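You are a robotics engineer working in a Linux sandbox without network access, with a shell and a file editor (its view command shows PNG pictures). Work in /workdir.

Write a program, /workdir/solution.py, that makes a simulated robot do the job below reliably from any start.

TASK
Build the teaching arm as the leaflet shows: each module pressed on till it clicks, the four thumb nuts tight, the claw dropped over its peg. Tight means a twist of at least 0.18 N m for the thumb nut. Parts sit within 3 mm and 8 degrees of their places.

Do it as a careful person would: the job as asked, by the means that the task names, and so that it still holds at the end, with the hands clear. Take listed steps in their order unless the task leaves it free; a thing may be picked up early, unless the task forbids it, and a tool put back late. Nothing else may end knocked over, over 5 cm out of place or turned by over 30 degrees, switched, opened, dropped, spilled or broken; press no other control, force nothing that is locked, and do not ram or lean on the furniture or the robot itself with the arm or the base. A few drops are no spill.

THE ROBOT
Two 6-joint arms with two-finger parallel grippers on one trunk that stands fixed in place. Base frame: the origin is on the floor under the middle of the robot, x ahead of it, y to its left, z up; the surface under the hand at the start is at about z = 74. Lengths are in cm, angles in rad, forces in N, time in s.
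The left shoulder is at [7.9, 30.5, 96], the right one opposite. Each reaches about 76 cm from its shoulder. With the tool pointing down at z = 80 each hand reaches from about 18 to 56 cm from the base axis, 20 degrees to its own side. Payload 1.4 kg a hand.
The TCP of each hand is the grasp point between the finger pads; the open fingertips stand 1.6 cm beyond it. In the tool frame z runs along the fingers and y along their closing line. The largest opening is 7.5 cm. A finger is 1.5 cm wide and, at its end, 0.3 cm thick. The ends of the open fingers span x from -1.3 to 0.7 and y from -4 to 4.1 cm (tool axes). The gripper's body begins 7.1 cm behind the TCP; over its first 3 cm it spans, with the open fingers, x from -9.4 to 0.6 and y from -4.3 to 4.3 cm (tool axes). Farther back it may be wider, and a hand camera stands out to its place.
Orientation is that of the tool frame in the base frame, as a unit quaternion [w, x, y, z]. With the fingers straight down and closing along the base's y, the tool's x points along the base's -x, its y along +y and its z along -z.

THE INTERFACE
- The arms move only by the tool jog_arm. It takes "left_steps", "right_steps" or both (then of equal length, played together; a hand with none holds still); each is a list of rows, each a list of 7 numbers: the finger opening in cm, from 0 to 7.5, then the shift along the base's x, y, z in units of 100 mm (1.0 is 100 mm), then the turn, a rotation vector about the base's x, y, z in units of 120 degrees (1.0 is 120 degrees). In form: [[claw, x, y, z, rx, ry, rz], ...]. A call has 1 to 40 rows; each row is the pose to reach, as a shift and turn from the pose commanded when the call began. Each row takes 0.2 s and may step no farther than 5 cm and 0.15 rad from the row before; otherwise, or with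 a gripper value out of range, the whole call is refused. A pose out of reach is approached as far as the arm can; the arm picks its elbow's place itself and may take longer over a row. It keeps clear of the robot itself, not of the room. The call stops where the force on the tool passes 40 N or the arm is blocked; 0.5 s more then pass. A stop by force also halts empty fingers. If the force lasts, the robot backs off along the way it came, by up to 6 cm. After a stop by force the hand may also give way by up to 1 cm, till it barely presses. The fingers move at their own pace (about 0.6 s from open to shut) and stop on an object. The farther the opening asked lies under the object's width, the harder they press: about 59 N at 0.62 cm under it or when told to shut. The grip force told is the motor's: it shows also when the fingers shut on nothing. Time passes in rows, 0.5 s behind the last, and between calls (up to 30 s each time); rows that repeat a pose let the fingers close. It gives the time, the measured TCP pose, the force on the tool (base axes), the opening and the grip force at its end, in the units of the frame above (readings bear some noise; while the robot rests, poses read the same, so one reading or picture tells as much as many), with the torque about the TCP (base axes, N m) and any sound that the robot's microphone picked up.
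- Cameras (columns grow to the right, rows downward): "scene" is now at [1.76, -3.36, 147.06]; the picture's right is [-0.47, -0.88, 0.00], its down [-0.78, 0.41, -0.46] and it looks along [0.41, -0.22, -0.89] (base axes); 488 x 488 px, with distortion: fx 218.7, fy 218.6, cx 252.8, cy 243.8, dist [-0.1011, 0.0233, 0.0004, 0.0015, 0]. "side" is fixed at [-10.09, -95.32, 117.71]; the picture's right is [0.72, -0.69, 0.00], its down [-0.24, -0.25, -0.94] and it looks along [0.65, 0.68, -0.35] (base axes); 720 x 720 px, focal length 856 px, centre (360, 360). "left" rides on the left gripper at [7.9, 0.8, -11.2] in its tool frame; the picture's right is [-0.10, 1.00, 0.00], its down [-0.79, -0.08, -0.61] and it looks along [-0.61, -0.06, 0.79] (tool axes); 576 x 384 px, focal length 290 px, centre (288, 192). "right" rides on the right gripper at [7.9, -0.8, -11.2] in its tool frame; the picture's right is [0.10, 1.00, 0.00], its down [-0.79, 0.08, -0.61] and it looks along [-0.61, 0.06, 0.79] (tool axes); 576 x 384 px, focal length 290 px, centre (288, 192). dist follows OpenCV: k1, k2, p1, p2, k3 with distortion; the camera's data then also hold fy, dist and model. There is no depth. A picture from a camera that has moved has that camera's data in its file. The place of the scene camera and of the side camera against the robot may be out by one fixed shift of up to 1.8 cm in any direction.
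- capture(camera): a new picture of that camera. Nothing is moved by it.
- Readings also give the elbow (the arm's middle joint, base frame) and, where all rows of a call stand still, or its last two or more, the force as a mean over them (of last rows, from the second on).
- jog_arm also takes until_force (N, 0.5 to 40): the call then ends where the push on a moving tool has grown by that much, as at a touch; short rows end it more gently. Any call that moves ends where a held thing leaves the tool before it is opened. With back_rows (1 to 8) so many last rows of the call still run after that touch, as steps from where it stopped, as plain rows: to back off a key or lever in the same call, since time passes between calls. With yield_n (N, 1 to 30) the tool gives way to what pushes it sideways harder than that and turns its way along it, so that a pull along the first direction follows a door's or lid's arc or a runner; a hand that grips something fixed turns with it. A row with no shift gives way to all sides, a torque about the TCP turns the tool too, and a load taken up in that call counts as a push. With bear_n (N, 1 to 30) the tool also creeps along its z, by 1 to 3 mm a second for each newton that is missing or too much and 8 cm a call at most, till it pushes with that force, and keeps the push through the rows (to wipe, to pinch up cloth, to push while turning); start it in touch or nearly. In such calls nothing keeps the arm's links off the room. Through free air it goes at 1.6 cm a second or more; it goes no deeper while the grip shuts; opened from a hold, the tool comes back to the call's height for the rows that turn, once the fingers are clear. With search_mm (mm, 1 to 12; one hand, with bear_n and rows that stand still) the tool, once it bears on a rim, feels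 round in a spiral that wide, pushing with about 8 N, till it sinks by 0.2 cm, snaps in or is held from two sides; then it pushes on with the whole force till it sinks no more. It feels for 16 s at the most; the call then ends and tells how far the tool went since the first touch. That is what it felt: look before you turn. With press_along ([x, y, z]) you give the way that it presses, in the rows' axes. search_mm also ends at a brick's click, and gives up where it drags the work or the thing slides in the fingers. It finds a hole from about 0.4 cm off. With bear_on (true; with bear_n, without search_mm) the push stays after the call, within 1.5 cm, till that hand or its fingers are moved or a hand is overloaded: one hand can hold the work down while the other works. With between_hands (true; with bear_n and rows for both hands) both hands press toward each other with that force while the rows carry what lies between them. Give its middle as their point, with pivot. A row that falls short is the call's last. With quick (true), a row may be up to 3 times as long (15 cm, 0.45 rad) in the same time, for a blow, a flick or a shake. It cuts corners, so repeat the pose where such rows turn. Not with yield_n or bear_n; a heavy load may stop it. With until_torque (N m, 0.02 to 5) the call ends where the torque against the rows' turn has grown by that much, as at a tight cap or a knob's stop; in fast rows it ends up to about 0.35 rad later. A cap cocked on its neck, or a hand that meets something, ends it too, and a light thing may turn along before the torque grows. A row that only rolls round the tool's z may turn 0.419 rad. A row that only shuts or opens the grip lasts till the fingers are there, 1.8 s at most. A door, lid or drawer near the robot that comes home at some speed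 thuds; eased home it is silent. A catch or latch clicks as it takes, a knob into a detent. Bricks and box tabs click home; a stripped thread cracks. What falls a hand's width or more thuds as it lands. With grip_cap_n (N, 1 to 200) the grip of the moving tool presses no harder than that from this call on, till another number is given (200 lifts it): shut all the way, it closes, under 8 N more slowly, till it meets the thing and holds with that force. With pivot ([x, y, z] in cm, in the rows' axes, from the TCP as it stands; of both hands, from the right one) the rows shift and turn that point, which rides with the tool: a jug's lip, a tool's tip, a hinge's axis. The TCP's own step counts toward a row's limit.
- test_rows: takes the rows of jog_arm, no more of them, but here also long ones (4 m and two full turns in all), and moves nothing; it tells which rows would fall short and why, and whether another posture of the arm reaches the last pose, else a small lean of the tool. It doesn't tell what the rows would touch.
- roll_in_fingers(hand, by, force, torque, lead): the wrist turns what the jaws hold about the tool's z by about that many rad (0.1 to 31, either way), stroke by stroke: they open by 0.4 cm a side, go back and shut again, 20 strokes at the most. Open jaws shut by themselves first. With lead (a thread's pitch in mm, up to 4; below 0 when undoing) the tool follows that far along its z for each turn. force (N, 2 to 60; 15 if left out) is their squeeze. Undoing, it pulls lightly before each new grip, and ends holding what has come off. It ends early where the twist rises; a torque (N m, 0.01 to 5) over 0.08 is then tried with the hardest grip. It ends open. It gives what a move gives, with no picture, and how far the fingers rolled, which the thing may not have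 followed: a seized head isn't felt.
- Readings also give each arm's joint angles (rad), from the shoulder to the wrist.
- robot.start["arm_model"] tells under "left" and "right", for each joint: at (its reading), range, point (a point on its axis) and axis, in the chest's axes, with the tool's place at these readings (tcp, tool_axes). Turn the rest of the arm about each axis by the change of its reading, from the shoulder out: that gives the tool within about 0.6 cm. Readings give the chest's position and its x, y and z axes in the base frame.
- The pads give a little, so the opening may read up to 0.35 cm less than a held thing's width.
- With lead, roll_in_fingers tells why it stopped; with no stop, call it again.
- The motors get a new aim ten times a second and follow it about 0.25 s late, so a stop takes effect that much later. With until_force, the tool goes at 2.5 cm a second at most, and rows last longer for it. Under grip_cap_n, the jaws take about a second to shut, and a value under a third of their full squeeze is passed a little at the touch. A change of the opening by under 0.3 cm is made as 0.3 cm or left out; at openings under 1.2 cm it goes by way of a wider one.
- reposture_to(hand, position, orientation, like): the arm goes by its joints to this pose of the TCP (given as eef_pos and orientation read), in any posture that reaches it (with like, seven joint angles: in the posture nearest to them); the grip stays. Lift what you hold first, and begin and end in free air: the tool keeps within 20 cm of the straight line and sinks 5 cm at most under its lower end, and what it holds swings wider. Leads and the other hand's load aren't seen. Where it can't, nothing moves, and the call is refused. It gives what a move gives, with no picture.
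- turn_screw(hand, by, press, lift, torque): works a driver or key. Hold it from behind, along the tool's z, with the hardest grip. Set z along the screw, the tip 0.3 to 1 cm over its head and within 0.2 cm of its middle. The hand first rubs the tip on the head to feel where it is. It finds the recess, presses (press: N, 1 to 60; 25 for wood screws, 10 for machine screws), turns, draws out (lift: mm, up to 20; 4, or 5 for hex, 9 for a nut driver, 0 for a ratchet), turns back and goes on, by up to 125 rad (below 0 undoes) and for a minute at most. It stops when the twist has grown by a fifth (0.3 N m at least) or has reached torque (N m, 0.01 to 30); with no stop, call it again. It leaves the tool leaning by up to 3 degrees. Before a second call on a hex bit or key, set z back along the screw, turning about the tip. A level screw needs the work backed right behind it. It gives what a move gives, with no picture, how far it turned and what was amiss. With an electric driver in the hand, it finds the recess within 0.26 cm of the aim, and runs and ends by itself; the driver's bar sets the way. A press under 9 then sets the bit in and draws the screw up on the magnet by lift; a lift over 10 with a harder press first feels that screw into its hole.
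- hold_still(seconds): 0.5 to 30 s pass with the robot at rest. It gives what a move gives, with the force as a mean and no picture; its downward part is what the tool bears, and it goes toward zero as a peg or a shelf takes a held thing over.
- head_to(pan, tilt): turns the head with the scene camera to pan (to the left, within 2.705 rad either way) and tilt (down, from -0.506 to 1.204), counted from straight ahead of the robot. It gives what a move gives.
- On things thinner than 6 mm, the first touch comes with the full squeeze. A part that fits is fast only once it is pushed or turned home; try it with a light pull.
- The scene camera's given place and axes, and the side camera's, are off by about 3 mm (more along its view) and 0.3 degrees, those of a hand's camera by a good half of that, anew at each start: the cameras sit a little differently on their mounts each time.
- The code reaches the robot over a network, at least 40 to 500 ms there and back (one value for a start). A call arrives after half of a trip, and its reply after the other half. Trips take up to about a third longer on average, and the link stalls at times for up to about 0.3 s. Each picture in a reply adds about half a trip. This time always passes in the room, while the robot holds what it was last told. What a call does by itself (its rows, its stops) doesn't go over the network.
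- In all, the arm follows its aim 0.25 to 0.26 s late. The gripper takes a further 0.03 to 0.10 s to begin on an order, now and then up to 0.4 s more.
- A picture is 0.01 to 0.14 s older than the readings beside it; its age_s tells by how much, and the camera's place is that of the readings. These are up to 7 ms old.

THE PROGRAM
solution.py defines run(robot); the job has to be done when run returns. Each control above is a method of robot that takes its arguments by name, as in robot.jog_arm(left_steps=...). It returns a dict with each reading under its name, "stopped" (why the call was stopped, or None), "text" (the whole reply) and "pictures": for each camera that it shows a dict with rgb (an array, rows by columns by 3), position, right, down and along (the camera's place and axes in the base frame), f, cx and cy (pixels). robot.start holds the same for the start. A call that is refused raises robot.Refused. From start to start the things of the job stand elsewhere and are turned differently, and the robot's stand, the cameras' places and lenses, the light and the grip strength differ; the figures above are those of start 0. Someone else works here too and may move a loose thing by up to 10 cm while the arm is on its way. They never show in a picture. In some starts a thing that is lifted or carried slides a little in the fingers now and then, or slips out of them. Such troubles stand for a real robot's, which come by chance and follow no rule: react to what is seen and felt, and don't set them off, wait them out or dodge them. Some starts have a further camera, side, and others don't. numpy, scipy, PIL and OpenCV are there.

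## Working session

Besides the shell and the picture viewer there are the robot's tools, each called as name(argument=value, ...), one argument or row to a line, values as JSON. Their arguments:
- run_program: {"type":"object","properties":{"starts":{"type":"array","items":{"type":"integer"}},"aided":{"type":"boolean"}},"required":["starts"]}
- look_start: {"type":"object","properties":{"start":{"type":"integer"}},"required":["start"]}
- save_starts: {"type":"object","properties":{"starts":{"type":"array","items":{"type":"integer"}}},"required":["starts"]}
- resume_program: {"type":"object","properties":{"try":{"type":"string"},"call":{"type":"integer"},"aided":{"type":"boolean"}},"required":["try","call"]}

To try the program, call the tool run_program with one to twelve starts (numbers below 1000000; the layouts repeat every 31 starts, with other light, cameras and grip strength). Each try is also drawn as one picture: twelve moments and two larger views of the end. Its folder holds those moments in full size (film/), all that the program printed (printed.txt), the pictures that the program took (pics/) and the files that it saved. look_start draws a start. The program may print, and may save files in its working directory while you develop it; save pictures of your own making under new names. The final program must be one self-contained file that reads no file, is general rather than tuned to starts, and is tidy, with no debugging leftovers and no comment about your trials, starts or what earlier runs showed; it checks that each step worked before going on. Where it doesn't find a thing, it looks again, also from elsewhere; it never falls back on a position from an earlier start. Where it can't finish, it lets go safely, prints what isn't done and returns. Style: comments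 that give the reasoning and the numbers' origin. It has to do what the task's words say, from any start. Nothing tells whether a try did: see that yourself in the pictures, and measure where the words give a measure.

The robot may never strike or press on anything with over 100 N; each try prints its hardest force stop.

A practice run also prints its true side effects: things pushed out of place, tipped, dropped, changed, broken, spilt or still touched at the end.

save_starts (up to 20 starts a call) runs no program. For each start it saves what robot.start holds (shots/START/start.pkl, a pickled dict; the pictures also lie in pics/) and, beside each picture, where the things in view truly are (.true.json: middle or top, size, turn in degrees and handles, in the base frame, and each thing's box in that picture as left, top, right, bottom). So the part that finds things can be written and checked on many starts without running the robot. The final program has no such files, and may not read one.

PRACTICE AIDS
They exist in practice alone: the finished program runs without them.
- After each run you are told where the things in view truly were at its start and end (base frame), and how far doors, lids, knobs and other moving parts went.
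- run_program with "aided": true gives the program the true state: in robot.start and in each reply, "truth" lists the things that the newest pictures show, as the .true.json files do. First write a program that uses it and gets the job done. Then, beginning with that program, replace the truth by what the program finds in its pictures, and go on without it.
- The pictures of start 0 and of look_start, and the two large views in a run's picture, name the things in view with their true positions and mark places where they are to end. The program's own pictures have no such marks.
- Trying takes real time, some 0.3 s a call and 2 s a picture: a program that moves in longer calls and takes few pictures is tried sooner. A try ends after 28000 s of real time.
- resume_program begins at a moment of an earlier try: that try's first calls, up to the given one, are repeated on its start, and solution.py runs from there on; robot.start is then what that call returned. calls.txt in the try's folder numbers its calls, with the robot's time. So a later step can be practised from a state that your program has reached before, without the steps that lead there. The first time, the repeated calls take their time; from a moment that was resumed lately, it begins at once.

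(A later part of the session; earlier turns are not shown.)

run_program(
  starts=[93,103,96,1002,1003,1010,1011,1021,1016,1026,1036,1052],
)

```text
start 93: the program ran to its end; ended at 719 s after 354 calls; force stops 0; side effects: none; picture: runs/027_start93/film.png
truly, at the start (base frame, cm): arm base middle [47.9, -25.8, 77.2], turned -97.0 degrees; battery pack middle [45.4, -44.8, 74.9], turned -82.0 degrees; spacer middle [45.3, 14.5, 76.7], turned -83.0 degrees; spacer middle [45.9, 9.5, 76.7], turned -83.0 degrees; spacer middle [46.6, 4.6, 76.7], turned -83.0 degrees; spacer middle [47.2, -0.4, 76.7], turned -83.0 degrees; deck plate middle [61.6, -2.5, 75.7], turned -96.0 degrees; claw middle [61.9, -56.5, 75.1], turned -112.0 degrees; control board middle [39.5, -56.1, 75.2], turned -87.0 degrees; radio module middle [49.6, -68.2, 75.0], turned -79.0 degrees; base servo middle [36.7, -22.4, 76.6], turned -101.0 degrees; thumb nut middle [39.8, 13.8, 75.4], turned -83.0 degrees; thumb nut middle [40.4, 8.9, 75.4], turned -83.0 degrees; thumb nut middle [41.0, 3.9, 75.4], turned -83.0 degrees; thumb nut middle [41.6, -1.1, 75.4], turned -83.0 degrees; turret disc middle [60.8, -33.8, 75.1], turned -111.0 degrees
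truly, at the end (base frame, cm): arm base middle [47.9, -25.7, 77.2], turned -97.0 degrees; battery pack middle [43.3, -32.0, 76.3], turned -97.0 degrees; spacer middle [44.3, -25.5, 77.3], turned -128.0 degrees; spacer middle [45.4, -16.6, 77.3], turned -112.0 degrees; spacer middle [51.4, -26.4, 77.3], turned -112.0 degrees; spacer middle [52.6, -17.4, 77.3], turned -97.0 degrees; deck plate middle [48.4, -21.5, 79.5], turned -97.0 degrees; claw middle [61.9, -56.5, 75.1], turned -112.0 degrees; control board middle [50.0, -32.8, 76.6], turned -97.0 degrees; radio module middle [49.9, -34.2, 78.1], turned -97.0 degrees; base servo middle [48.4, -21.5, 78.1], turned -97.0 degrees; thumb nut middle [39.9, 13.8, 75.4], turned -83.0 degrees; thumb nut middle [40.5, 8.9, 75.4], turned -83.0 degrees; thumb nut middle [51.4, -26.4, 80.4], turned -116.0 degrees; thumb nut middle [52.5, -17.5, 80.4], turned -104.0 degrees; turret disc middle [60.8, -33.8, 75.1], turned -111.0 degrees
The teaching arm is built.

start 103: the program ran to its end; ended at 804 s after 472 calls; force stops 0; side effects: none; picture: runs/027_start103/film.png
truly, at the start (base frame, cm): arm base middle [50.5, -4.2, 77.2], turned -89.0 degrees; battery pack middle [42.6, -25.1, 74.9], turned -45.0 degrees; spacer middle [47.2, 36.4, 76.7], turned -84.0 degrees; spacer middle [47.8, 31.5, 76.7], turned -84.0 degrees; spacer middle [48.3, 26.5, 76.7], turned -84.0 degrees; spacer middle [48.9, 21.5, 76.7], turned -84.0 degrees; deck plate middle [59.1, 15.5, 75.7], turned -88.0 degrees; claw middle [62.7, -33.1, 75.1], turned -70.0 degrees; control board middle [47.4, -34.6, 75.2], turned -94.0 degrees; radio module middle [51.1, -42.0, 75.0], turned -60.0 degrees; base servo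 middle [41.5, 10.9, 76.6], turned -85.0 degrees; thumb nut middle [41.6, 35.8, 75.4], turned -84.0 degrees; thumb nut middle [42.2, 30.8, 75.4], turned -84.0 degrees; thumb nut middle [42.7, 25.9, 75.4], turned -84.0 degrees; thumb nut middle [43.3, 20.9, 75.4], turned -84.0 degrees; turret disc middle [51.6, -22.2, 75.1], turned -124.0 degrees
truly, at the end (base frame, cm): arm base middle [50.6, -4.2, 77.2], turned -88.0 degrees; battery pack middle [47.0, -11.0, 76.3], turned -88.0 degrees; spacer middle [47.0, -4.6, 77.3], turned -133.0 degrees; spacer middle [46.7, 4.4, 77.3], turned -118.0 degrees; spacer middle [54.2, -4.4, 77.3], turned -103.0 degrees; spacer middle [53.9, 4.7, 77.3], turned -104.0 degrees; deck plate middle [50.5, 0.0, 79.5], turned -88.0 degrees; claw middle [62.7, -33.1, 75.1], turned -70.0 degrees; control board middle [53.7, -10.9, 76.6], turned -89.0 degrees; radio module middle [53.8, -12.3, 78.1], turned -88.0 degrees; base servo middle [50.5, 0.0, 78.1], turned -89.0 degrees; thumb nut middle [41.7, 35.8, 75.4], turned -83.0 degrees; thumb nut middle [42.3, 30.8, 75.4], turned -83.0 degrees; thumb nut middle [54.2, -4.4, 80.4], turned -108.0 degrees; thumb nut middle [53.9, 4.6, 80.4], turned -94.0 degrees; turret disc middle [51.6, -22.2, 75.1], turned -124.0 degrees
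nut 2: out of reach, approached as far as the arm can: row 1 (row 1: the arm can't take that pose from this posture; short by 0.0 cm and 0.052 rad)
nut 2: out of reach, approached as far as the arm can: row 1 (row 1: the arm can't take that pose from this posture; short by 0.0 cm and 0.052 rad)
The teaching arm is built.

start 96: the program ran to its end; ended at 925 s after 448 calls; force stops 0; side effects: none; picture: runs/027_start96/film.png
truly, at the start (base frame, cm): arm base middle [51.2, -6.2, 77.2], turned -93.0 degrees; battery pack middle [40.7, -25.5, 74.9], turned -50.0 degrees; spacer middle [50.9, 37.5, 76.7], turned -84.0 degrees; spacer middle [51.4, 32.5, 76.7], turned -84.0 degrees; spacer middle [51.9, 27.6, 76.7], turned -84.0 degrees; spacer middle [52.4, 22.6, 76.7], turned -84.0 degrees; deck plate middle [61.2, 15.5, 75.7], turned -91.0 degrees; claw middle [70.0, -38.2, 75.1], turned -61.0 degrees; control board middle [36.3, -35.5, 75.2], turned -70.0 degrees; radio module middle [42.8, -38.2, 75.0], turned -94.0 degrees; base servo middle [48.3, 10.0, 76.6], turned -112.0 degrees; thumb nut middle [45.3, 37.0, 75.4], turned -84.0 degrees; thumb nut middle [45.8, 32.0, 75.4], turned -84.0 degrees; thumb nut middle [46.3, 27.0, 75.4], turned -84.0 degrees; thumb nut middle [46.8, 22.0, 75.4], turned -84.0 degrees; turret disc middle [54.2, -26.1, 75.1], turned -77.0 degrees
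truly, at the end (base frame, cm): arm base middle [51.2, -6.2, 77.2], turned -93.0 degrees; battery pack middle [47.1, -12.7, 76.3], turned -93.0 degrees; spacer middle [47.7, -6.3, 77.3], turned -138.0 degrees; spacer middle [48.2, 2.7, 77.3], turned -122.0 degrees; spacer middle [54.8, -6.7, 77.3], turned -108.0 degrees; spacer middle [55.3, 2.3, 77.3], turned -108.0 degrees; deck plate middle [51.5, -2.1, 79.5], turned -93.0 degrees; claw middle [70.0, -38.2, 75.1], turned -61.0 degrees; control board middle [53.8, -13.1, 76.6], turned -93.0 degrees; radio module middle [53.8, -14.5, 78.1], turned -93.0 degrees; base servo middle [51.5, -2.0, 78.1], turned -93.0 degrees; thumb nut middle [45.4, 36.9, 75.4], turned -84.0 degrees; thumb nut middle [45.9, 32.0, 75.4], turned -84.0 degrees; thumb nut middle [54.8, -6.7, 80.4], turned -112.0 degrees; thumb nut middle [55.3, 2.3, 80.4], turned -98.0 degrees; turret disc middle [54.2, -26.1, 75.1], turned -77.0 degrees
The teaching arm is built.

start 1002: the program ran to its end; ended at 278 s after 142 calls; force stops 0; side effects: none; picture: runs/027_start1002/film.png
truly, at the start (base frame, cm): arm base middle [50.5, -4.2, 77.2], turned -89.0 degrees; battery pack middle [42.6, -25.1, 74.9], turned -45.0 degrees; spacer middle [47.2, 36.4, 76.7], turned -84.0 degrees; spacer middle [47.8, 31.5, 76.7], turned -84.0 degrees; spacer middle [48.3, 26.5, 76.7], turned -84.0 degrees; spacer middle [48.9, 21.5, 76.7], turned -84.0 degrees; deck plate middle [59.1, 15.5, 75.7], turned -88.0 degrees; claw middle [62.7, -33.1, 75.1], turned -70.0 degrees; control board middle [47.4, -34.6, 75.2], turned -94.0 degrees; radio module middle [51.1, -42.0, 75.0], turned -60.0 degrees; base servo middle [41.5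, 10.9, 76.6], turned -85.0 degrees; thumb nut middle [41.6, 35.8, 75.4], turned -84.0 degrees; thumb nut middle [42.2, 30.8, 75.4], turned -84.0 degrees; thumb nut middle [42.7, 25.9, 75.4], turned -84.0 degrees; thumb nut middle [43.3, 20.9, 75.4], turned -84.0 degrees; turret disc middle [51.6, -22.2, 75.1], turned -124.0 degrees
truly, at the end (base frame, cm): arm base middle [50.5, -4.2, 77.2], turned -89.0 degrees; battery pack middle [42.6, -25.1, 74.9], turned -45.0 degrees; spacer middle [47.2, 36.5, 76.7], turned -83.0 degrees; spacer middle [47.8, 31.5, 76.7], turned -83.0 degrees; spacer middle [48.4, 26.6, 76.7], turned -83.0 degrees; spacer middle [32.2, 27.4, 75.9], turned -17.0 degrees; deck plate middle [59.1, 15.5, 75.7], turned -88.0 degrees; claw middle [33.6, -14.5, 75.1], turned 165.0 degrees; control board middle [47.4, -34.6, 75.2], turned -94.0 degrees; radio module middle [42.6, -43.1, 75.0], turned -57.0 degrees; base servo middle [33.1, -24.6, 76.6], turned -119.0 degrees; thumb nut middle [41.6, 35.9, 75.4], turned -83.0 degrees; thumb nut middle [42.2, 30.9, 75.4], turned -83.0 degrees; thumb nut middle [42.8, 25.9, 75.4], turned -83.0 degrees; thumb nut middle [39.4, 13.6, 74.6], turned -84.0 degrees; turret disc middle [51.6, -22.2, 75.1], turned -124.0 degrees
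The teaching arm is built.

start 1003: the program ran to its end; ended at 320 s after 123 calls; force stops 0; side effects: none; picture: runs/027_start1003/film.png
truly, at the start (base frame, cm): arm base middle [48.8, -27.8, 77.2], turned -86.0 degrees; battery pack middle [43.7, -46.8, 74.9], turned -59.0 degrees; spacer middle [45.1, 16.8, 76.7], turned -68.0 degrees; spacer middle [46.9, 12.2, 76.7], turned -68.0 degrees; spacer middle [48.8, 7.5, 76.7], turned -68.0 degrees; spacer middle [50.6, 2.9, 76.7], turned -68.0 degrees; deck plate middle [60.8, -1.4, 75.7], turned -89.0 degrees; claw middle [62.1, -61.7, 75.1], turned -96.0 degrees; control board middle [34.2, -53.4, 75.2], turned -118.0 degrees; radio module middle [58.0, -52.9, 75.0], turned -65.0 degrees; base servo middle [33.9, -20.6, 76.6], turned -78.0 degrees; thumb nut middle [39.9, 14.8, 75.4], turned -68.0 degrees; thumb nut middle [41.7, 10.1, 75.4], turned -68.0 degrees; thumb nut middle [43.6, 5.5, 75.4], turned -68.0 degrees; thumb nut middle [45.4, 0.8, 75.4], turned -68.0 degrees; turret disc middle [54.2, -44.1, 75.1], turned -93.0 degrees
truly, at the end (base frame, cm): arm base middle [48.8, -27.8, 77.2], turned -86.0 degrees; battery pack middle [43.7, -46.8, 74.9], turned -59.0 degrees; spacer middle [45.1, 16.8, 76.7], turned -68.0 degrees; spacer middle [46.9, 12.2, 76.7], turned -68.0 degrees; spacer middle [48.8, 7.5, 76.7], turned -68.0 degrees; spacer middle [50.6, 2.9, 76.7], turned -68.0 degrees; deck plate middle [61.7, -0.1, 75.7], turned -87.0 degrees; claw middle [62.1, -61.7, 75.1], turned -96.0 degrees; control board middle [34.2, -53.4, 75.2], turned -118.0 degrees; radio module middle [58.0, -52.9, 75.0], turned -65.0 degrees; base servo middle [33.9,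 -20.6, 76.6], turned -78.0 degrees; thumb nut middle [39.9, 14.8, 75.4], turned -68.0 degrees; thumb nut middle [39.4, -13.9, 74.6], turned 119.0 degrees; thumb nut middle [43.6, 5.5, 75.4], turned -68.0 degrees; thumb nut middle [45.4, 0.8, 75.4], turned -68.0 degrees; turret disc middle [54.2, -44.1, 75.1], turned -93.0 degrees
EXC ValueError('high <= 0')

start 1010: the program ran to its end; ended at 386 s after 194 calls; force stops 0; side effects: none; picture: runs/027_start1010/film.png
truly, at the start (base frame, cm): arm base middle [49.6, -0.5, 77.2], turned -85.0 degrees; battery pack middle [36.0, -8.3, 74.9], turned -106.0 degrees; spacer middle [36.4, 41.0, 76.7], turned -64.0 degrees; spacer middle [38.6, 36.5, 76.7], turned -64.0 degrees; spacer middle [40.8, 32.0, 76.7], turned -64.0 degrees; spacer middle [43.1, 27.5, 76.7], turned -64.0 degrees; deck plate middle [55.7, 21.9, 75.7], turned -85.0 degrees; claw middle [56.3, -27.9, 75.1], turned -109.0 degrees; control board middle [47.5, -27.0, 75.2], turned -77.0 degrees; radio module middle [33.7, -24.8, 75.0], turned -76.0 degrees; base servo middle [36.8, 9.9, 76.6], turned -98.0 degrees; thumb nut middle [31.4, 38.5, 75.4], turned -64.0 degrees; thumb nut middle [33.6, 34.0, 75.4], turned -64.0 degrees; thumb nut middle [35.8, 29.5, 75.4], turned -64.0 degrees; thumb nut middle [38.0, 25.0, 75.4], turned -64.0 degrees; turret disc middle [57.7, -17.0, 75.1], turned -90.0 degrees
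truly, at the end (base frame, cm): arm base middle [49.6, -0.5, 77.2], turned -85.0 degrees; battery pack middle [36.5, -30.4, 74.9], turned 20.0 degrees; spacer middle [36.4, 41.0, 76.7], turned -63.0 degrees; spacer middle [38.6, 36.5, 76.7], turned -63.0 degrees; spacer middle [33.3, -16.7, 74.7], turned -119.0 degrees; spacer middle [43.1, 27.5, 76.7], turned -63.0 degrees; deck plate middle [55.7, 21.9, 75.7], turned -85.0 degrees; claw middle [56.3, -27.9, 75.1], turned -109.0 degrees; control board middle [38.8, -11.9, 75.2], turned -143.0 degrees; radio module middle [37.0, -0.7, 75.0], turned -89.0 degrees; base servo middle [36.8, 9.9, 76.6], turned -98.0 degrees; thumb nut middle [31.4, 38.5, 75.4], turned -63.0 degrees; thumb nut middle [33.6, 34.0, 75.4], turned -63.0 degrees; thumb nut middle [35.8, 29.5, 75.4], turned -63.0 degrees; thumb nut middle [38.1, 25.0, 75.4], turned -63.0 degrees; turret disc middle [57.7, -17.0, 75.1], turned -90.0 degrees
The teaching arm is built.

start 1011: the program ran to its end; ended at 345 s after 161 calls; force stops 0; side effects: none; picture: runs/027_start1011/film.png
truly, at the start (base frame, cm): arm base middle [50.2, 0.5, 77.2], turned -93.0 degrees; battery pack middle [37.6, -10.2, 74.9], turned -64.0 degrees; spacer middle [44.8, 38.4, 76.7], turned -81.0 degrees; spacer middle [45.6, 33.4, 76.7], turned -81.0 degrees; spacer middle [46.4, 28.5, 76.7], turned -81.0 degrees; spacer middle [47.2, 23.6, 76.7], turned -81.0 degrees; deck plate middle [60.8, 23.0, 75.7], turned -90.0 degrees; claw middle [64.3, -33.9, 75.1], turned -111.0 degrees; control board middle [37.6, -19.7, 75.2], turned -100.0 degrees; radio module middle [45.9, -29.3, 75.0], turned -89.0 degrees; base servo middle [35.0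, 12.9, 76.6], turned -50.0 degrees; thumb nut middle [39.3, 37.5, 75.4], turned -81.0 degrees; thumb nut middle [40.1, 32.5, 75.4], turned -81.0 degrees; thumb nut middle [40.9, 27.6, 75.4], turned -81.0 degrees; thumb nut middle [41.7, 22.7, 75.4], turned -81.0 degrees; turret disc middle [51.9, -18.2, 75.1], turned -65.0 degrees
truly, at the end (base frame, cm): arm base middle [50.2, 0.5, 77.2], turned -93.0 degrees; battery pack middle [37.6, -10.2, 74.9], turned -64.0 degrees; spacer middle [44.8, 38.3, 76.7], turned -80.0 degrees; spacer middle [45.6, 33.4, 76.7], turned -80.0 degrees; spacer middle [46.4, 28.5, 76.7], turned -81.0 degrees; spacer middle [36.7, 9.4, 75.9], turned -103.0 degrees; deck plate middle [60.8, 23.0, 75.7], turned -90.0 degrees; claw middle [32.4, 4.3, 75.1], turned -112.0 degrees; control board middle [37.6, -19.7, 75.2], turned -100.0 degrees; radio module middle [38.2, -31.8, 75.0], turned 31.0 degrees; base servo middle [38.9, 16.8, 76.6], turned 119.0 degrees; thumb nut middle [39.3, 37.4, 75.4], turned -81.0 degrees; thumb nut middle [40.1, 32.5, 75.4], turned -80.0 degrees; thumb nut middle [40.9, 27.6, 75.4], turned -81.0 degrees; thumb nut middle [46.2, -22.8, 74.6], turned -119.0 degrees; turret disc middle [51.9, -18.2, 75.1], turned -65.0 degrees
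The teaching arm is built.

start 1021: the program ran to its end; ended at 458 s after 203 calls; force stops 0; side effects: none; picture: runs/027_start1021/film.png
truly, at the start (base frame, cm): arm base middle [48.6, -5.5, 77.2], turned -91.0 degrees; battery pack middle [41.2, -21.8, 74.9], turned -94.0 degrees; spacer middle [47.1, 37.6, 76.7], turned -78.0 degrees; spacer middle [48.1, 32.7, 76.7], turned -78.0 degrees; spacer middle [49.1, 27.8, 76.7], turned -78.0 degrees; spacer middle [50.2, 22.9, 76.7], turned -78.0 degrees; deck plate middle [63.3, 13.3, 75.7], turned -99.0 degrees; claw middle [63.1, -36.4, 75.1], turned -127.0 degrees; control board middle [33.6, -22.2, 75.2], turned -83.0 degrees; radio module middle [36.3, -30.4, 75.0], turned -126.0 degrees; base servo middle [50.8, 12.1, 76.6], turned -102.0 degrees; thumb nut middle [41.6, 36.4, 75.4], turned -78.0 degrees; thumb nut middle [42.6, 31.5, 75.4], turned -78.0 degrees; thumb nut middle [43.7, 26.6, 75.4], turned -78.0 degrees; thumb nut middle [44.7, 21.8, 75.4], turned -78.0 degrees; turret disc middle [48.0, -24.9, 75.1], turned -74.0 degrees
truly, at the end (base frame, cm): arm base middle [48.6, -5.6, 77.2], turned -91.0 degrees; battery pack middle [41.2, -21.8, 74.9], turned -94.0 degrees; spacer middle [47.6, 37.6, 76.7], turned -79.0 degrees; spacer middle [48.4, 32.7, 76.7], turned -79.0 degrees; spacer middle [49.3, 27.8, 76.7], turned -80.0 degrees; spacer middle [50.2, 22.8, 76.7], turned -80.0 degrees; deck plate middle [63.3, 13.3, 75.7], turned -99.0 degrees; claw middle [63.1, -36.4, 75.1], turned -127.0 degrees; control board middle [33.6, -22.2, 75.2], turned -83.0 degrees; radio module middle [36.3, -30.4, 75.0], turned -126.0 degrees; base servo middle [50.8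, 12.1, 76.6], turned -102.0 degrees; thumb nut middle [42.1, 36.6, 75.4], turned -101.0 degrees; thumb nut middle [32.2, 26.4, 74.6], turned -14.0 degrees; thumb nut middle [43.9, 26.7, 75.4], turned -83.0 degrees; thumb nut middle [44.7, 21.9, 75.4], turned -80.0 degrees; turret disc middle [45.5, -38.3, 75.1], turned -60.0 degrees
The teaching arm is built.

start 1016: the program ran to its end; ended at 476 s after 218 calls; force stops 0; side effects: none; picture: runs/027_start1016/film.png
truly, at the start (base frame, cm): arm base middle [48.5, -3.2, 77.2], turned -90.0 degrees; battery pack middle [36.9, -19.1, 74.9], turned -55.0 degrees; spacer middle [52.1, 40.0, 76.7], turned -94.0 degrees; spacer middle [51.8, 35.0, 76.7], turned -94.0 degrees; spacer middle [51.5, 30.0, 76.7], turned -94.0 degrees; spacer middle [51.1, 25.0, 76.7], turned -94.0 degrees; deck plate middle [61.2, 22.9, 75.7], turned -88.0 degrees; claw middle [63.1, -32.0, 75.1], turned -83.0 degrees; control board middle [44.6, -21.3, 75.2], turned -91.0 degrees; radio module middle [47.0, -33.3, 75.0], turned -85.0 degrees; base servo middle [35.3, 12.2, 76.6], turned -67.0 degrees; thumb nut middle [46.6, 40.3, 75.4], turned -94.0 degrees; thumb nut middle [46.2, 35.3, 75.4], turned -94.0 degrees; thumb nut middle [45.9, 30.4, 75.4], turned -94.0 degrees; thumb nut middle [45.6, 25.4, 75.4], turned -94.0 degrees; turret disc middle [54.6, -19.8, 75.1], turned -116.0 degrees
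truly, at the end (base frame, cm): 
The teaching arm is built.

start 1026: the program ran to its end; ended at 507 s after 231 calls; force stops 0; side effects: none; picture: runs/027_start1026/film.png
truly, at the start (base frame, cm): arm base middle [51.2, -6.2, 77.2], turned -93.0 degrees; battery pack middle [40.7, -25.5, 74.9], turned -50.0 degrees; spacer middle [50.9, 37.5, 76.7], turned -84.0 degrees; spacer middle [51.4, 32.5, 76.7], turned -84.0 degrees; spacer middle [51.9, 27.6, 76.7], turned -84.0 degrees; spacer middle [52.4, 22.6, 76.7], turned -84.0 degrees; deck plate middle [61.2, 15.5, 75.7], turned -91.0 degrees; claw middle [70.0, -38.2, 75.1], turned -61.0 degrees; control board middle [36.3, -35.5, 75.2], turned -70.0 degrees; radio module middle [42.8, -38.2, 75.0], turned -94.0 degrees; base servo middle [48.3, 10.0, 76.6], turned -112.0 degrees; thumb nut middle [45.3, 37.0, 75.4], turned -84.0 degrees; thumb nut middle [45.8, 32.0, 75.4], turned -84.0 degrees; thumb nut middle [46.3, 27.0, 75.4], turned -84.0 degrees; thumb nut middle [46.8, 22.0, 75.4], turned -84.0 degrees; large joint servo middle [55.3, -36.5, 76.1], turned -97.0 degrees
truly, at the end (base frame, cm): arm base middle [51.2, -6.2, 77.2], turned -93.0 degrees; battery pack middle [40.7, -25.5, 74.9], turned -50.0 degrees; spacer middle [50.9, 37.5, 76.7], turned -84.0 degrees; spacer middle [51.4, 32.5, 76.7], turned -84.0 degrees; spacer middle [51.9, 27.6, 76.7], turned -84.0 degrees; spacer middle [68.6, 4.6, 74.7], turned 172.0 degrees; deck plate middle [61.2, 15.5, 75.7], turned -91.0 degrees; claw middle [37.4, -10.5, 75.1], turned 47.0 degrees; control board middle [36.3, -35.5, 75.2], turned -70.0 degrees; radio module middle [37.5, 26.0, 75.0], turned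 120.0 degrees; base servo middle [33.1, 21.5, 76.6], turned 121.0 degrees; thumb nut middle [45.3, 37.0, 75.4], turned -84.0 degrees; thumb nut middle [45.8, 32.0, 75.4], turned -84.0 degrees; thumb nut middle [46.3, 27.0, 75.4], turned -84.0 degrees; thumb nut middle [37.9, 14.0, 74.6], turned -105.0 degrees; turret disc middle [54.2, -26.1, 75.1], turned -77.0 degrees
The teaching arm is built.

start 1036: the program ran to its end; ended at 237 s after 102 calls; force stops 0; side effects: none; picture: runs/027_start1036/film.png
truly, at the start (base frame, cm): arm base middle [51.8, 3.5, 77.2], turned -90.0 degrees; battery pack middle [38.0, -11.1, 74.9], turned -79.0 degrees; spacer middle [44.3, 43.7, 76.7], turned -108.0 degrees; spacer middle [42.7, 39.0, 76.7], turned -108.0 degrees; spacer middle [41.2, 34.2, 76.7], turned -108.0 degrees; spacer middle [39.6, 29.5, 76.7], turned -108.0 degrees; deck plate middle [56.5, 23.1, 75.7], turned -105.0 degrees; claw middle [62.3, -27.6, 75.1], turned -93.0 degrees; control board middle [42.8, -20.3, 75.2], turned -87.0 degrees; radio module middle [35.7, -28.7, 75.0], turned -60.0 degrees; base servo middle [39.3, 11.6, 76.6], turned -62.0 degrees; thumb nut middle [39.0, 45.5, 75.4], turned -108.0 degrees; thumb nut middle [37.4, 40.8, 75.4], turned -108.0 degrees; thumb nut middle [35.9, 36.0, 75.4], turned -108.0 degrees; thumb nut middle [34.3, 31.3, 75.4], turned -108.0 degrees; turret disc middle [51.5, -19.0, 75.1], turned -80.0 degrees
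truly, at the end (base frame, cm): arm base middle [51.8, 3.5, 77.2], turned -90.0 degrees; battery pack middle [38.0, -11.1, 74.9], turned -79.0 degrees; spacer middle [44.3, 43.7, 76.7], turned -108.0 degrees; spacer middle [42.7, 39.0, 76.7], turned -108.0 degrees; spacer middle [41.2, 34.3, 76.7], turned -108.0 degrees; spacer middle [39.6, 29.5, 76.7], turned -108.0 degrees; deck plate middle [56.5, 23.1, 75.7], turned -105.0 degrees; claw middle [62.3, -27.6, 75.1], turned -93.0 degrees; control board middle [42.9, -20.1, 75.2], turned -87.0 degrees; radio module middle [35.7, -28.7, 75.0], turned -60.0 degrees; base servo middle [39.8, 13.2, 76.6], turned -46.0 degrees; thumb nut middle [39.0, 45.5, 75.4], turned -108.0 degrees; thumb nut middle [39.9, 20.8, 74.6], turned 36.0 degrees; thumb nut middle [35.9, 36.0, 75.4], turned -108.0 degrees; thumb nut middle [34.3, 31.3, 75.4], turned -108.0 degrees; turret disc middle [51.5, -19.0, 75.1], turned -80.0 degrees
EXC ValueError('high <= 0')

start 1052: the program ran to its end; ended at 438 s after 205 calls; force stops 0; side effects: none; picture: runs/027_start1052/film.png
truly, at the start (base frame, cm): arm base middle [48.6, -5.5, 77.2], turned -91.0 degrees; battery pack middle [41.2, -21.8, 74.9], turned -94.0 degrees; spacer middle [47.1, 37.6, 76.7], turned -78.0 degrees; spacer middle [48.1, 32.7, 76.7], turned -78.0 degrees; spacer middle [49.1, 27.8, 76.7], turned -78.0 degrees; spacer middle [50.2, 22.9, 76.7], turned -78.0 degrees; deck plate middle [63.3, 13.3, 75.7], turned -99.0 degrees; claw middle [63.1, -36.4, 75.1], turned -127.0 degrees; control board middle [33.6, -22.2, 75.2], turned -83.0 degrees; radio module middle [36.3, -30.4, 75.0], turned -126.0 degrees; base servo middle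 [50.8, 12.1, 76.6], turned -102.0 degrees; thumb nut middle [41.6, 36.4, 75.4], turned -78.0 degrees; thumb nut middle [42.6, 31.5, 75.4], turned -78.0 degrees; thumb nut middle [43.7, 26.6, 75.4], turned -78.0 degrees; thumb nut middle [44.7, 21.8, 75.4], turned -78.0 degrees; turret disc middle [48.0, -24.9, 75.1], turned -74.0 degrees
truly, at the end (base frame, cm): arm base middle [48.6, -5.5, 77.2], turned -91.0 degrees; battery pack middle [41.4, -38.2, 74.9], turned -179.0 degrees; spacer middle [47.1, 37.6, 76.7], turned -78.0 degrees; spacer middle [48.1, 32.7, 76.7], turned -78.0 degrees; spacer middle [33.2, -14.2, 75.9], turned 166.0 degrees; spacer middle [50.2, 22.9, 76.7], turned -78.0 degrees; deck plate middle [63.3, 13.3, 75.7], turned -99.0 degrees; claw middle [63.1, -36.4, 75.1], turned -127.0 degrees; control board middle [38.0, 13.2, 75.2], turned -166.0 degrees; radio module middle [32.8, 18.9, 75.0], turned 60.0 degrees; base servo middle [50.8, 12.1, 76.6], turned -102.0 degrees; thumb nut middle [41.6, 36.4, 75.4], turned -78.0 degrees; thumb nut middle [42.7, 31.5, 75.4], turned -78.0 degrees; thumb nut middle [43.7, 26.6, 75.4], turned -78.0 degrees; thumb nut middle [44.7, 21.7, 75.4], turned -78.0 degrees; turret disc middle [52.7, -23.1, 75.1], turned -70.0 degrees
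The teaching arm is built.
```

```bash
cd /workdir/runs; for s in 1002 1003 1010 1011 1021 1016 1026 1036 1052; do echo == $s; grep -E '#####|righting' 027_start$s/log.txt | sed -e 's/  */ /g' -e 's/##### //' -e 's/===== //' -e 's/ [0-9]*s\]/]/' | cut -c1-150 | tr '\n' ';' | sed 's/;\(\[[0-9]*\] drop\)/\n\1/g'; echo; done
```

```text
== 1002
[28] drop head [36.85 -5.49 86.07] lean 14;[38] found head 0 [41.64 -9.18 74.02];[38] done head 0
[46] drop servo [ 36.46 -17.85 79.15] lean 16;[55] found servo 3 [ 34.84 -22.49 75.91];[55] righting servo 3 0 -40;[69] done servo 0
[78] drop spacer 1 [39.38 6.67 82.28] lean 51;[87] found spacer 1 4 [39. 7.14 74.61];[87] righting spacer 1 4 0 -50;[101] done spacer 1 0;[104] SETBACK radio it lies elsewhere than thought | drop_test:2563 pick:2287
[113] drop nut 1 [37.08 10.33 80.05] lean 33;[122] found nut 1 0 [39.94 12.88 74.01];[122] done nut 1 0
[132] drop claw [ 35.74 -14.79 83.97] lean 29;[141] found claw 0 [ 35.95 -15.71 74.01];[141] done claw 0;
== 1003
[29] drop upper [35.92 -5.41 84.67] lean 42;[38] found upper 4 [53.41 1.7 75.6 ];[38] righting upper 4 4 -60;[52] righting upper 4 0 -40;[66] done upper 0
[75] drop elbow [ 37.56 -10.45 81. ] lean 23;[87] found elbow 2 [ 52.02 -13.74 75.16];[87] righting elbow 2 0 -45;[102] done elbow 0
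[111] drop nut 3 [37.33 -7.23 82.3 ] lean 43;[121] found nut 3 0 [ 38.99 -12.88 74.01];[121] done nut 3 0;[123] SETBACK shoulder it lies elsewhere than thought | drop_test:2563 pick:2287;
== 1010
[29] drop spacer 2 [45.95 19.12 83.18] lean 21;[52] found spacer 2 3 [46.85 18.99 74.61];[52] righting spacer 2 3 3 115;[66] righting spacer 2 3 3 110;[79] righting spacer 2 3 3 110;[92] righting spacer 2 3 3 110;[105] done spacer 2 3
[115] drop battery [ 36.38 -31.46 80.43] lean 35;[124] found battery 0 [ 36.48 -30.46 74. ];[124] done battery 0
[133] drop board [37.19 -9.38 79.65] lean 22;[142] found board 0 [ 38.86 -11.99 74.01];[142] done board 0
[151] drop elbow [36.73 -1.31 79.94] lean 17;[161] found elbow 1 [ 29.21 -11.81 75.25];[161] righting elbow 1 0 55;[176] done elbow 0
[184] drop radio [37. -0.67 80.68] lean 0;[193] found radio 0 [37.16 -0.78 74.03];[193] done radio 0;
== 1011
[31] drop head [ 38. -32.79 84.3 ] lean 26;[41] found head 2 [ 49.48 -36.05 75.31];[41] righting head 2 0 -50;[55] done head 0
[65] drop servo [37.42 11.46 80.79] lean 10;[74] found servo 0 [39.1 15.66 74. ];[74] done servo 0
[82] drop spacer 1 [36.93 8.54 79.72] lean 32;[91] found spacer 1 0 [36.68 8.28 74.01];[91] done spacer 1 0
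[101] drop radio [ 41.17 -29.15 83.31] lean 8;[110] found radio 1 [ 46.75 -26.93 75.15];[110] righting radio 1 0 -35;[125] done radio 0
[133] drop nut 1 [ 44.88 -24.76 82.3 ] lean 12;[142] found nut 1 0 [ 45.17 -24.16 74.01];[142] done nut 1 0
[150] drop claw [34.33 2.16 81.25] lean 43;[160] found claw 0 [33.17 5.41 74.01];[160] done claw 0;
== 1021
[30] drop upper [38.76 11.55 80.46] lean 48;[40] found upper 2 [41.57 15.11 75.67];[40] righting upper 2 0 -45;[54] done upper 0
[63] drop elbow [37.19 21.86 80.24] lean 24;[72] found elbow 3 [37.37 12.12 75.64];[72] righting elbow 3 3 -85;[74] SETBACK elbow the elbow is not where it was | drop_test:2576 relay:2354 pick:2281 confirm:1173
[82] drop nut 3 [37.41 22.47 83.65] lean 14;[91] found nut 3 1 [37.2 22.72 75.3 ];[91] righting nut 3 1 0 -35;[105] done nut 3 0
[114] drop shoulder [ 45.28 -33.65 85.8 ] lean 12;[123] found shoulder 3 [ 59.18 -41.26 76.18];[123] righting shoulder 3 0 -35;[137] done shoulder 0
[145] drop disc [ 45.26 -37.98 83.88] lean 30;[154] found disc 0 [ 45.78 -38.3 74.03];[154] done disc 0
[163] drop head [37.55 -0.33 82.59] lean 25;[174] found head 1 [30.4 7.78 75.34];[174] righting head 1 1 -100;[188] righting head 1 0 -45;[202] done head 0;
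== 1016
[28] drop spacer 2 [36.03 29.55 82.15] lean 29;[45] found spacer 2 1 [37.37 27.87 74.66];[45] righting spacer 2 1 0 55;[59] done spacer 2 0
[68] drop battery [ 37.33 -35.89 82.09] lean 22;[77] found battery 2 [ 37.5 -35.06 75.55];[77] righting battery 2 2 95;[90] righting battery 2 0 50;[106] done battery 0
[115] drop board [ 37.86 -36.01 84.05] lean 33;[124] found board 0 [ 43.6 -36.02 74.02];[124] done board 0
[132] drop forearm [ 36.79 -26.63 83.96] lean 13;[167] found forearm 0 [ 36.2 -14.41 74.04];[167] done forearm 0
[177] drop elbow [37.18 29.63 82.91] lean 31;[186] found elbow 1 [33.62 33.07 75.21];[186] righting elbow 1 1 -85;[200] righting elbow 1 0 -50;[214] done elbow 0;[217] SETBACK radio the radio is not where it was | drop_test:2563 pick:2281 confirm:1173;
== 1026
[28] drop head [36.78 10.61 83.12] lean 18;[37] found head 3 [32.96 10.15 75.88];[37] righting head 3 0 55;[39] SETBACK head the head is not where it was | drop_test:2576 relay:2354 pick:2281 confirm:1173
[47] drop servo [38.03 1.41 83.2 ] lean 27;[56] found servo 1 [44.93 6.15 74.89];[56] righting servo 1 0 -35;[70] done servo 0
[78] drop spacer 1 [36.65 13.64 83.77] lean 8;[143] found spacer 1 2 [ 48.9 -17.24 74.7 ];[143] SETBACK spacer 1 no hand can stand it up | drop_test:2575 plan_righting:1759
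[153] drop radio [36.4 -5.06 82.49] lean 38;[167] found radio 3 [27.36 10.27 74.78];[167] righting radio 3 3 -75;[181] righting radio 3 0 -40;[195] done radio 0
[203] drop nut 1 [36.92 14.03 80.69] lean 10;[212] found nut 1 0 [37.31 14.23 74.01];[212] done nut 1 0
[221] drop claw [ 36.21 -12.14 81.28] lean 13;[230] found claw 0 [ 35.23 -12.06 74.02];[230] done claw 0;
== 1036
[31] drop upper [37.09 0.72 84.65] lean 16;[41] found upper 1 [39.17 1.21 75.62];[41] righting upper 1 0 -35;[45] SETBACK upper the upper is not where it was | drop_test:2576 relay:2354 pick:2281 confirm:1173;[48] SETBACK elbow it lies elsewhere than thought | drop_test:2563 pick:2287
[56] drop nut 3 [44.72 25.23 81.9 ] lean 41;[65] found nut 3 0 [39.21 21.3 74.01];[65] done nut 3 0
[75] drop shoulder [37.4 0.77 83.66] lean 21;[88] found shoulder 4 [ 31.81 -10.1 76.19];[88] righting shoulder 4 0 -35;[102] done shoulder 0;
== 1052
[29] drop spacer 2 [37.21 10.48 82.37] lean 8;[38] found spacer 2 3 [38. 11.22 74.61];[38] righting spacer 2 3 3 115;[53] righting spacer 2 3 0 55;[69] done spacer 2 0
[79] drop battery [ 41.06 -37.72 80.1 ] lean 3;[88] found battery 0 [ 41.54 -38.3 74. ];[88] done battery 0
[96] drop board [37.6 14.05 80.52] lean 20;[106] found board 0 [38.47 13.17 74.02];[106] done board 0
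[115] drop forearm [36.31 5.29 84.13] lean 20;[125] found forearm 0 [36.76 5.63 74.04];[125] done forearm 0
[133] drop elbow [36.34 22.36 81.18] lean 14;[142] found elbow 1 [34.28 20.14 75.26];[142] righting elbow 1 0 -45;[157] done elbow 0
[166] drop radio [ 37.4 -20.99 83.77] lean 28;[175] found radio 4 [ 45.1 -19.87 74.83];[175] righting radio 4 4 115;[188] righting radio 4 0 55;[203] done radio 0;
```

```bash
cd /workdir/runs; for s in 93 103 96; do echo == $s; grep -E 'strokes|HEARD None|stopped at|prove|SETBACK' 027_start$s/log.txt | sed -e 's/  */ /g' | cut -c1-190; done
```

```text
== 93
[236 438s] ===== strokes nut 1 right tilt 10 sweep 200 secs 99
[273 542s] HEARD None stopped in row 11 (right hand): the torque grew by the amount asked; the commanded pose is now the measured one
[273 542s] stopped at -39 tq [-0.08 0.06 -0.25] grip 25.6 2.44 F [ 1.6 0.7 -0.5]
[277 548s] prove 40 [0. 0.48 0.46] 36.1
[296 582s] ===== strokes nut 2 right tilt 5 sweep 200 secs 99
[335 685s] HEARD None stopped in row 11 (right hand): the torque grew by the amount asked; the commanded pose is now the measured one
[335 685s] stopped at -28 tq [-0.08 0.19 -0.06] grip 22.3 2.44 F [-7.6 0.3 -0.5]
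[340 692s] prove 40 [0. 0.06 0.11 0.04] 35.2
[351 712s] prove 40 [0. 0.38 0.45] 35.9
== 103
[259 390s] ===== strokes nut 1 left tilt 25 sweep 100 secs 159
[311 498s] HEARD None stopped in row 9 (left hand): the torque grew by the amount asked; the commanded pose is now the measured one
[311 498s] stopped at -16 tq [ 0.05 -0.12 -0.09] grip 20.2 2.41 F [ 5.7 -2.3 4. ]
[316 505s] prove 40 [0. 0.06 0.09 0.11] 34.6
[338 552s] prove 40 [0. 0.45 0.53] 34.9
[357 581s] ===== strokes nut 2 right tilt 25 sweep 110 secs 151
[407 694s] HEARD None stopped in row 4 (right hand): the torque grew by the amount asked; the commanded pose is now the measured one
[407 694s] stopped at 52 tq [-0.04 0.2 -0.05] grip 24.8 2.44 F [-6.5 -2.7 -0.3]
[412 701s] prove 40 [0. 0.06 0.03 0.09] 30.3
[418 712s] HEARD None stopped in row 2 (right hand): the torque grew by the amount asked; the commanded pose is now the measured one
[418 712s] stopped at 55 tq [ 0.02 -0.13 -0.02] grip 29.9 2.48 F [-0.2 0.6 -1.4]
[423 719s] prove 40 [0. 0.06 0.06 0.08] 30.7
[440 756s] prove 40 [0. 0.29 0.36 0.43] 29.2
[441 758s] SETBACK nut 2 out of reach, approached as far as the arm can: row 1 (row 1: the arm can't take that pose from this posture; short by 0.0 cm and 0.052 rad) | fit:2453 tighten:2437 
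[442 760s] ===== strokes nut 2 right tilt 25 sweep 110 secs 151
[449 769s] HEARD None stopped in row 6 (right hand): the torque grew by the amount asked; the commanded pose is now the measured one
[449 769s] stopped at 24 tq [ 0.11 0.02 -0.08] grip 25.7 2.44 F [-7. -4.7 -2.6]
[455 776s] prove 40 [0. 0.11 0.14 0.39 0.38] 30.1
[456 777s] SETBACK nut 2 out of reach, approached as far as the arm can: row 1 (row 1: the arm can't take that pose from this posture; short by 0.0 cm and 0.052 rad) | fit:2453 tighten:2437 
[456 777s] ===== strokes nut 2 right tilt 25 sweep 110 secs 151
[463 789s] HEARD None stopped in row 11 (right hand): the held thing left the tool; the commanded pose is now the measured one
[463 789s] stopped at -56 tq [ 0.01 0. -0.01] grip 2.2 2.04 F [-5.6 -5.3 -1. ]
[469 797s] prove 40 [0. 0.2 0.2 0.33 0.45] 29.8
== 96
[276 505s] ===== strokes nut 1 left tilt 30 sweep 110 secs 157
[344 687s] prove 40 [0. 0.42 0.46] 32.6
[367 726s] ===== strokes nut 2 right tilt 20 sweep 100 secs 152
[438 906s] HEARD None stopped in row 10 (right hand): the held thing left the tool; the commanded pose is now the measured one
[438 906s] stopped at -49 tq [-0.03 -0.05 -0.01] grip 0.6 2.05 F [-1.5 -0.1 1.2]
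[445 916s] prove 40 [0. 0.26 0.15 0.24 0.39 0.44] 31.7
```

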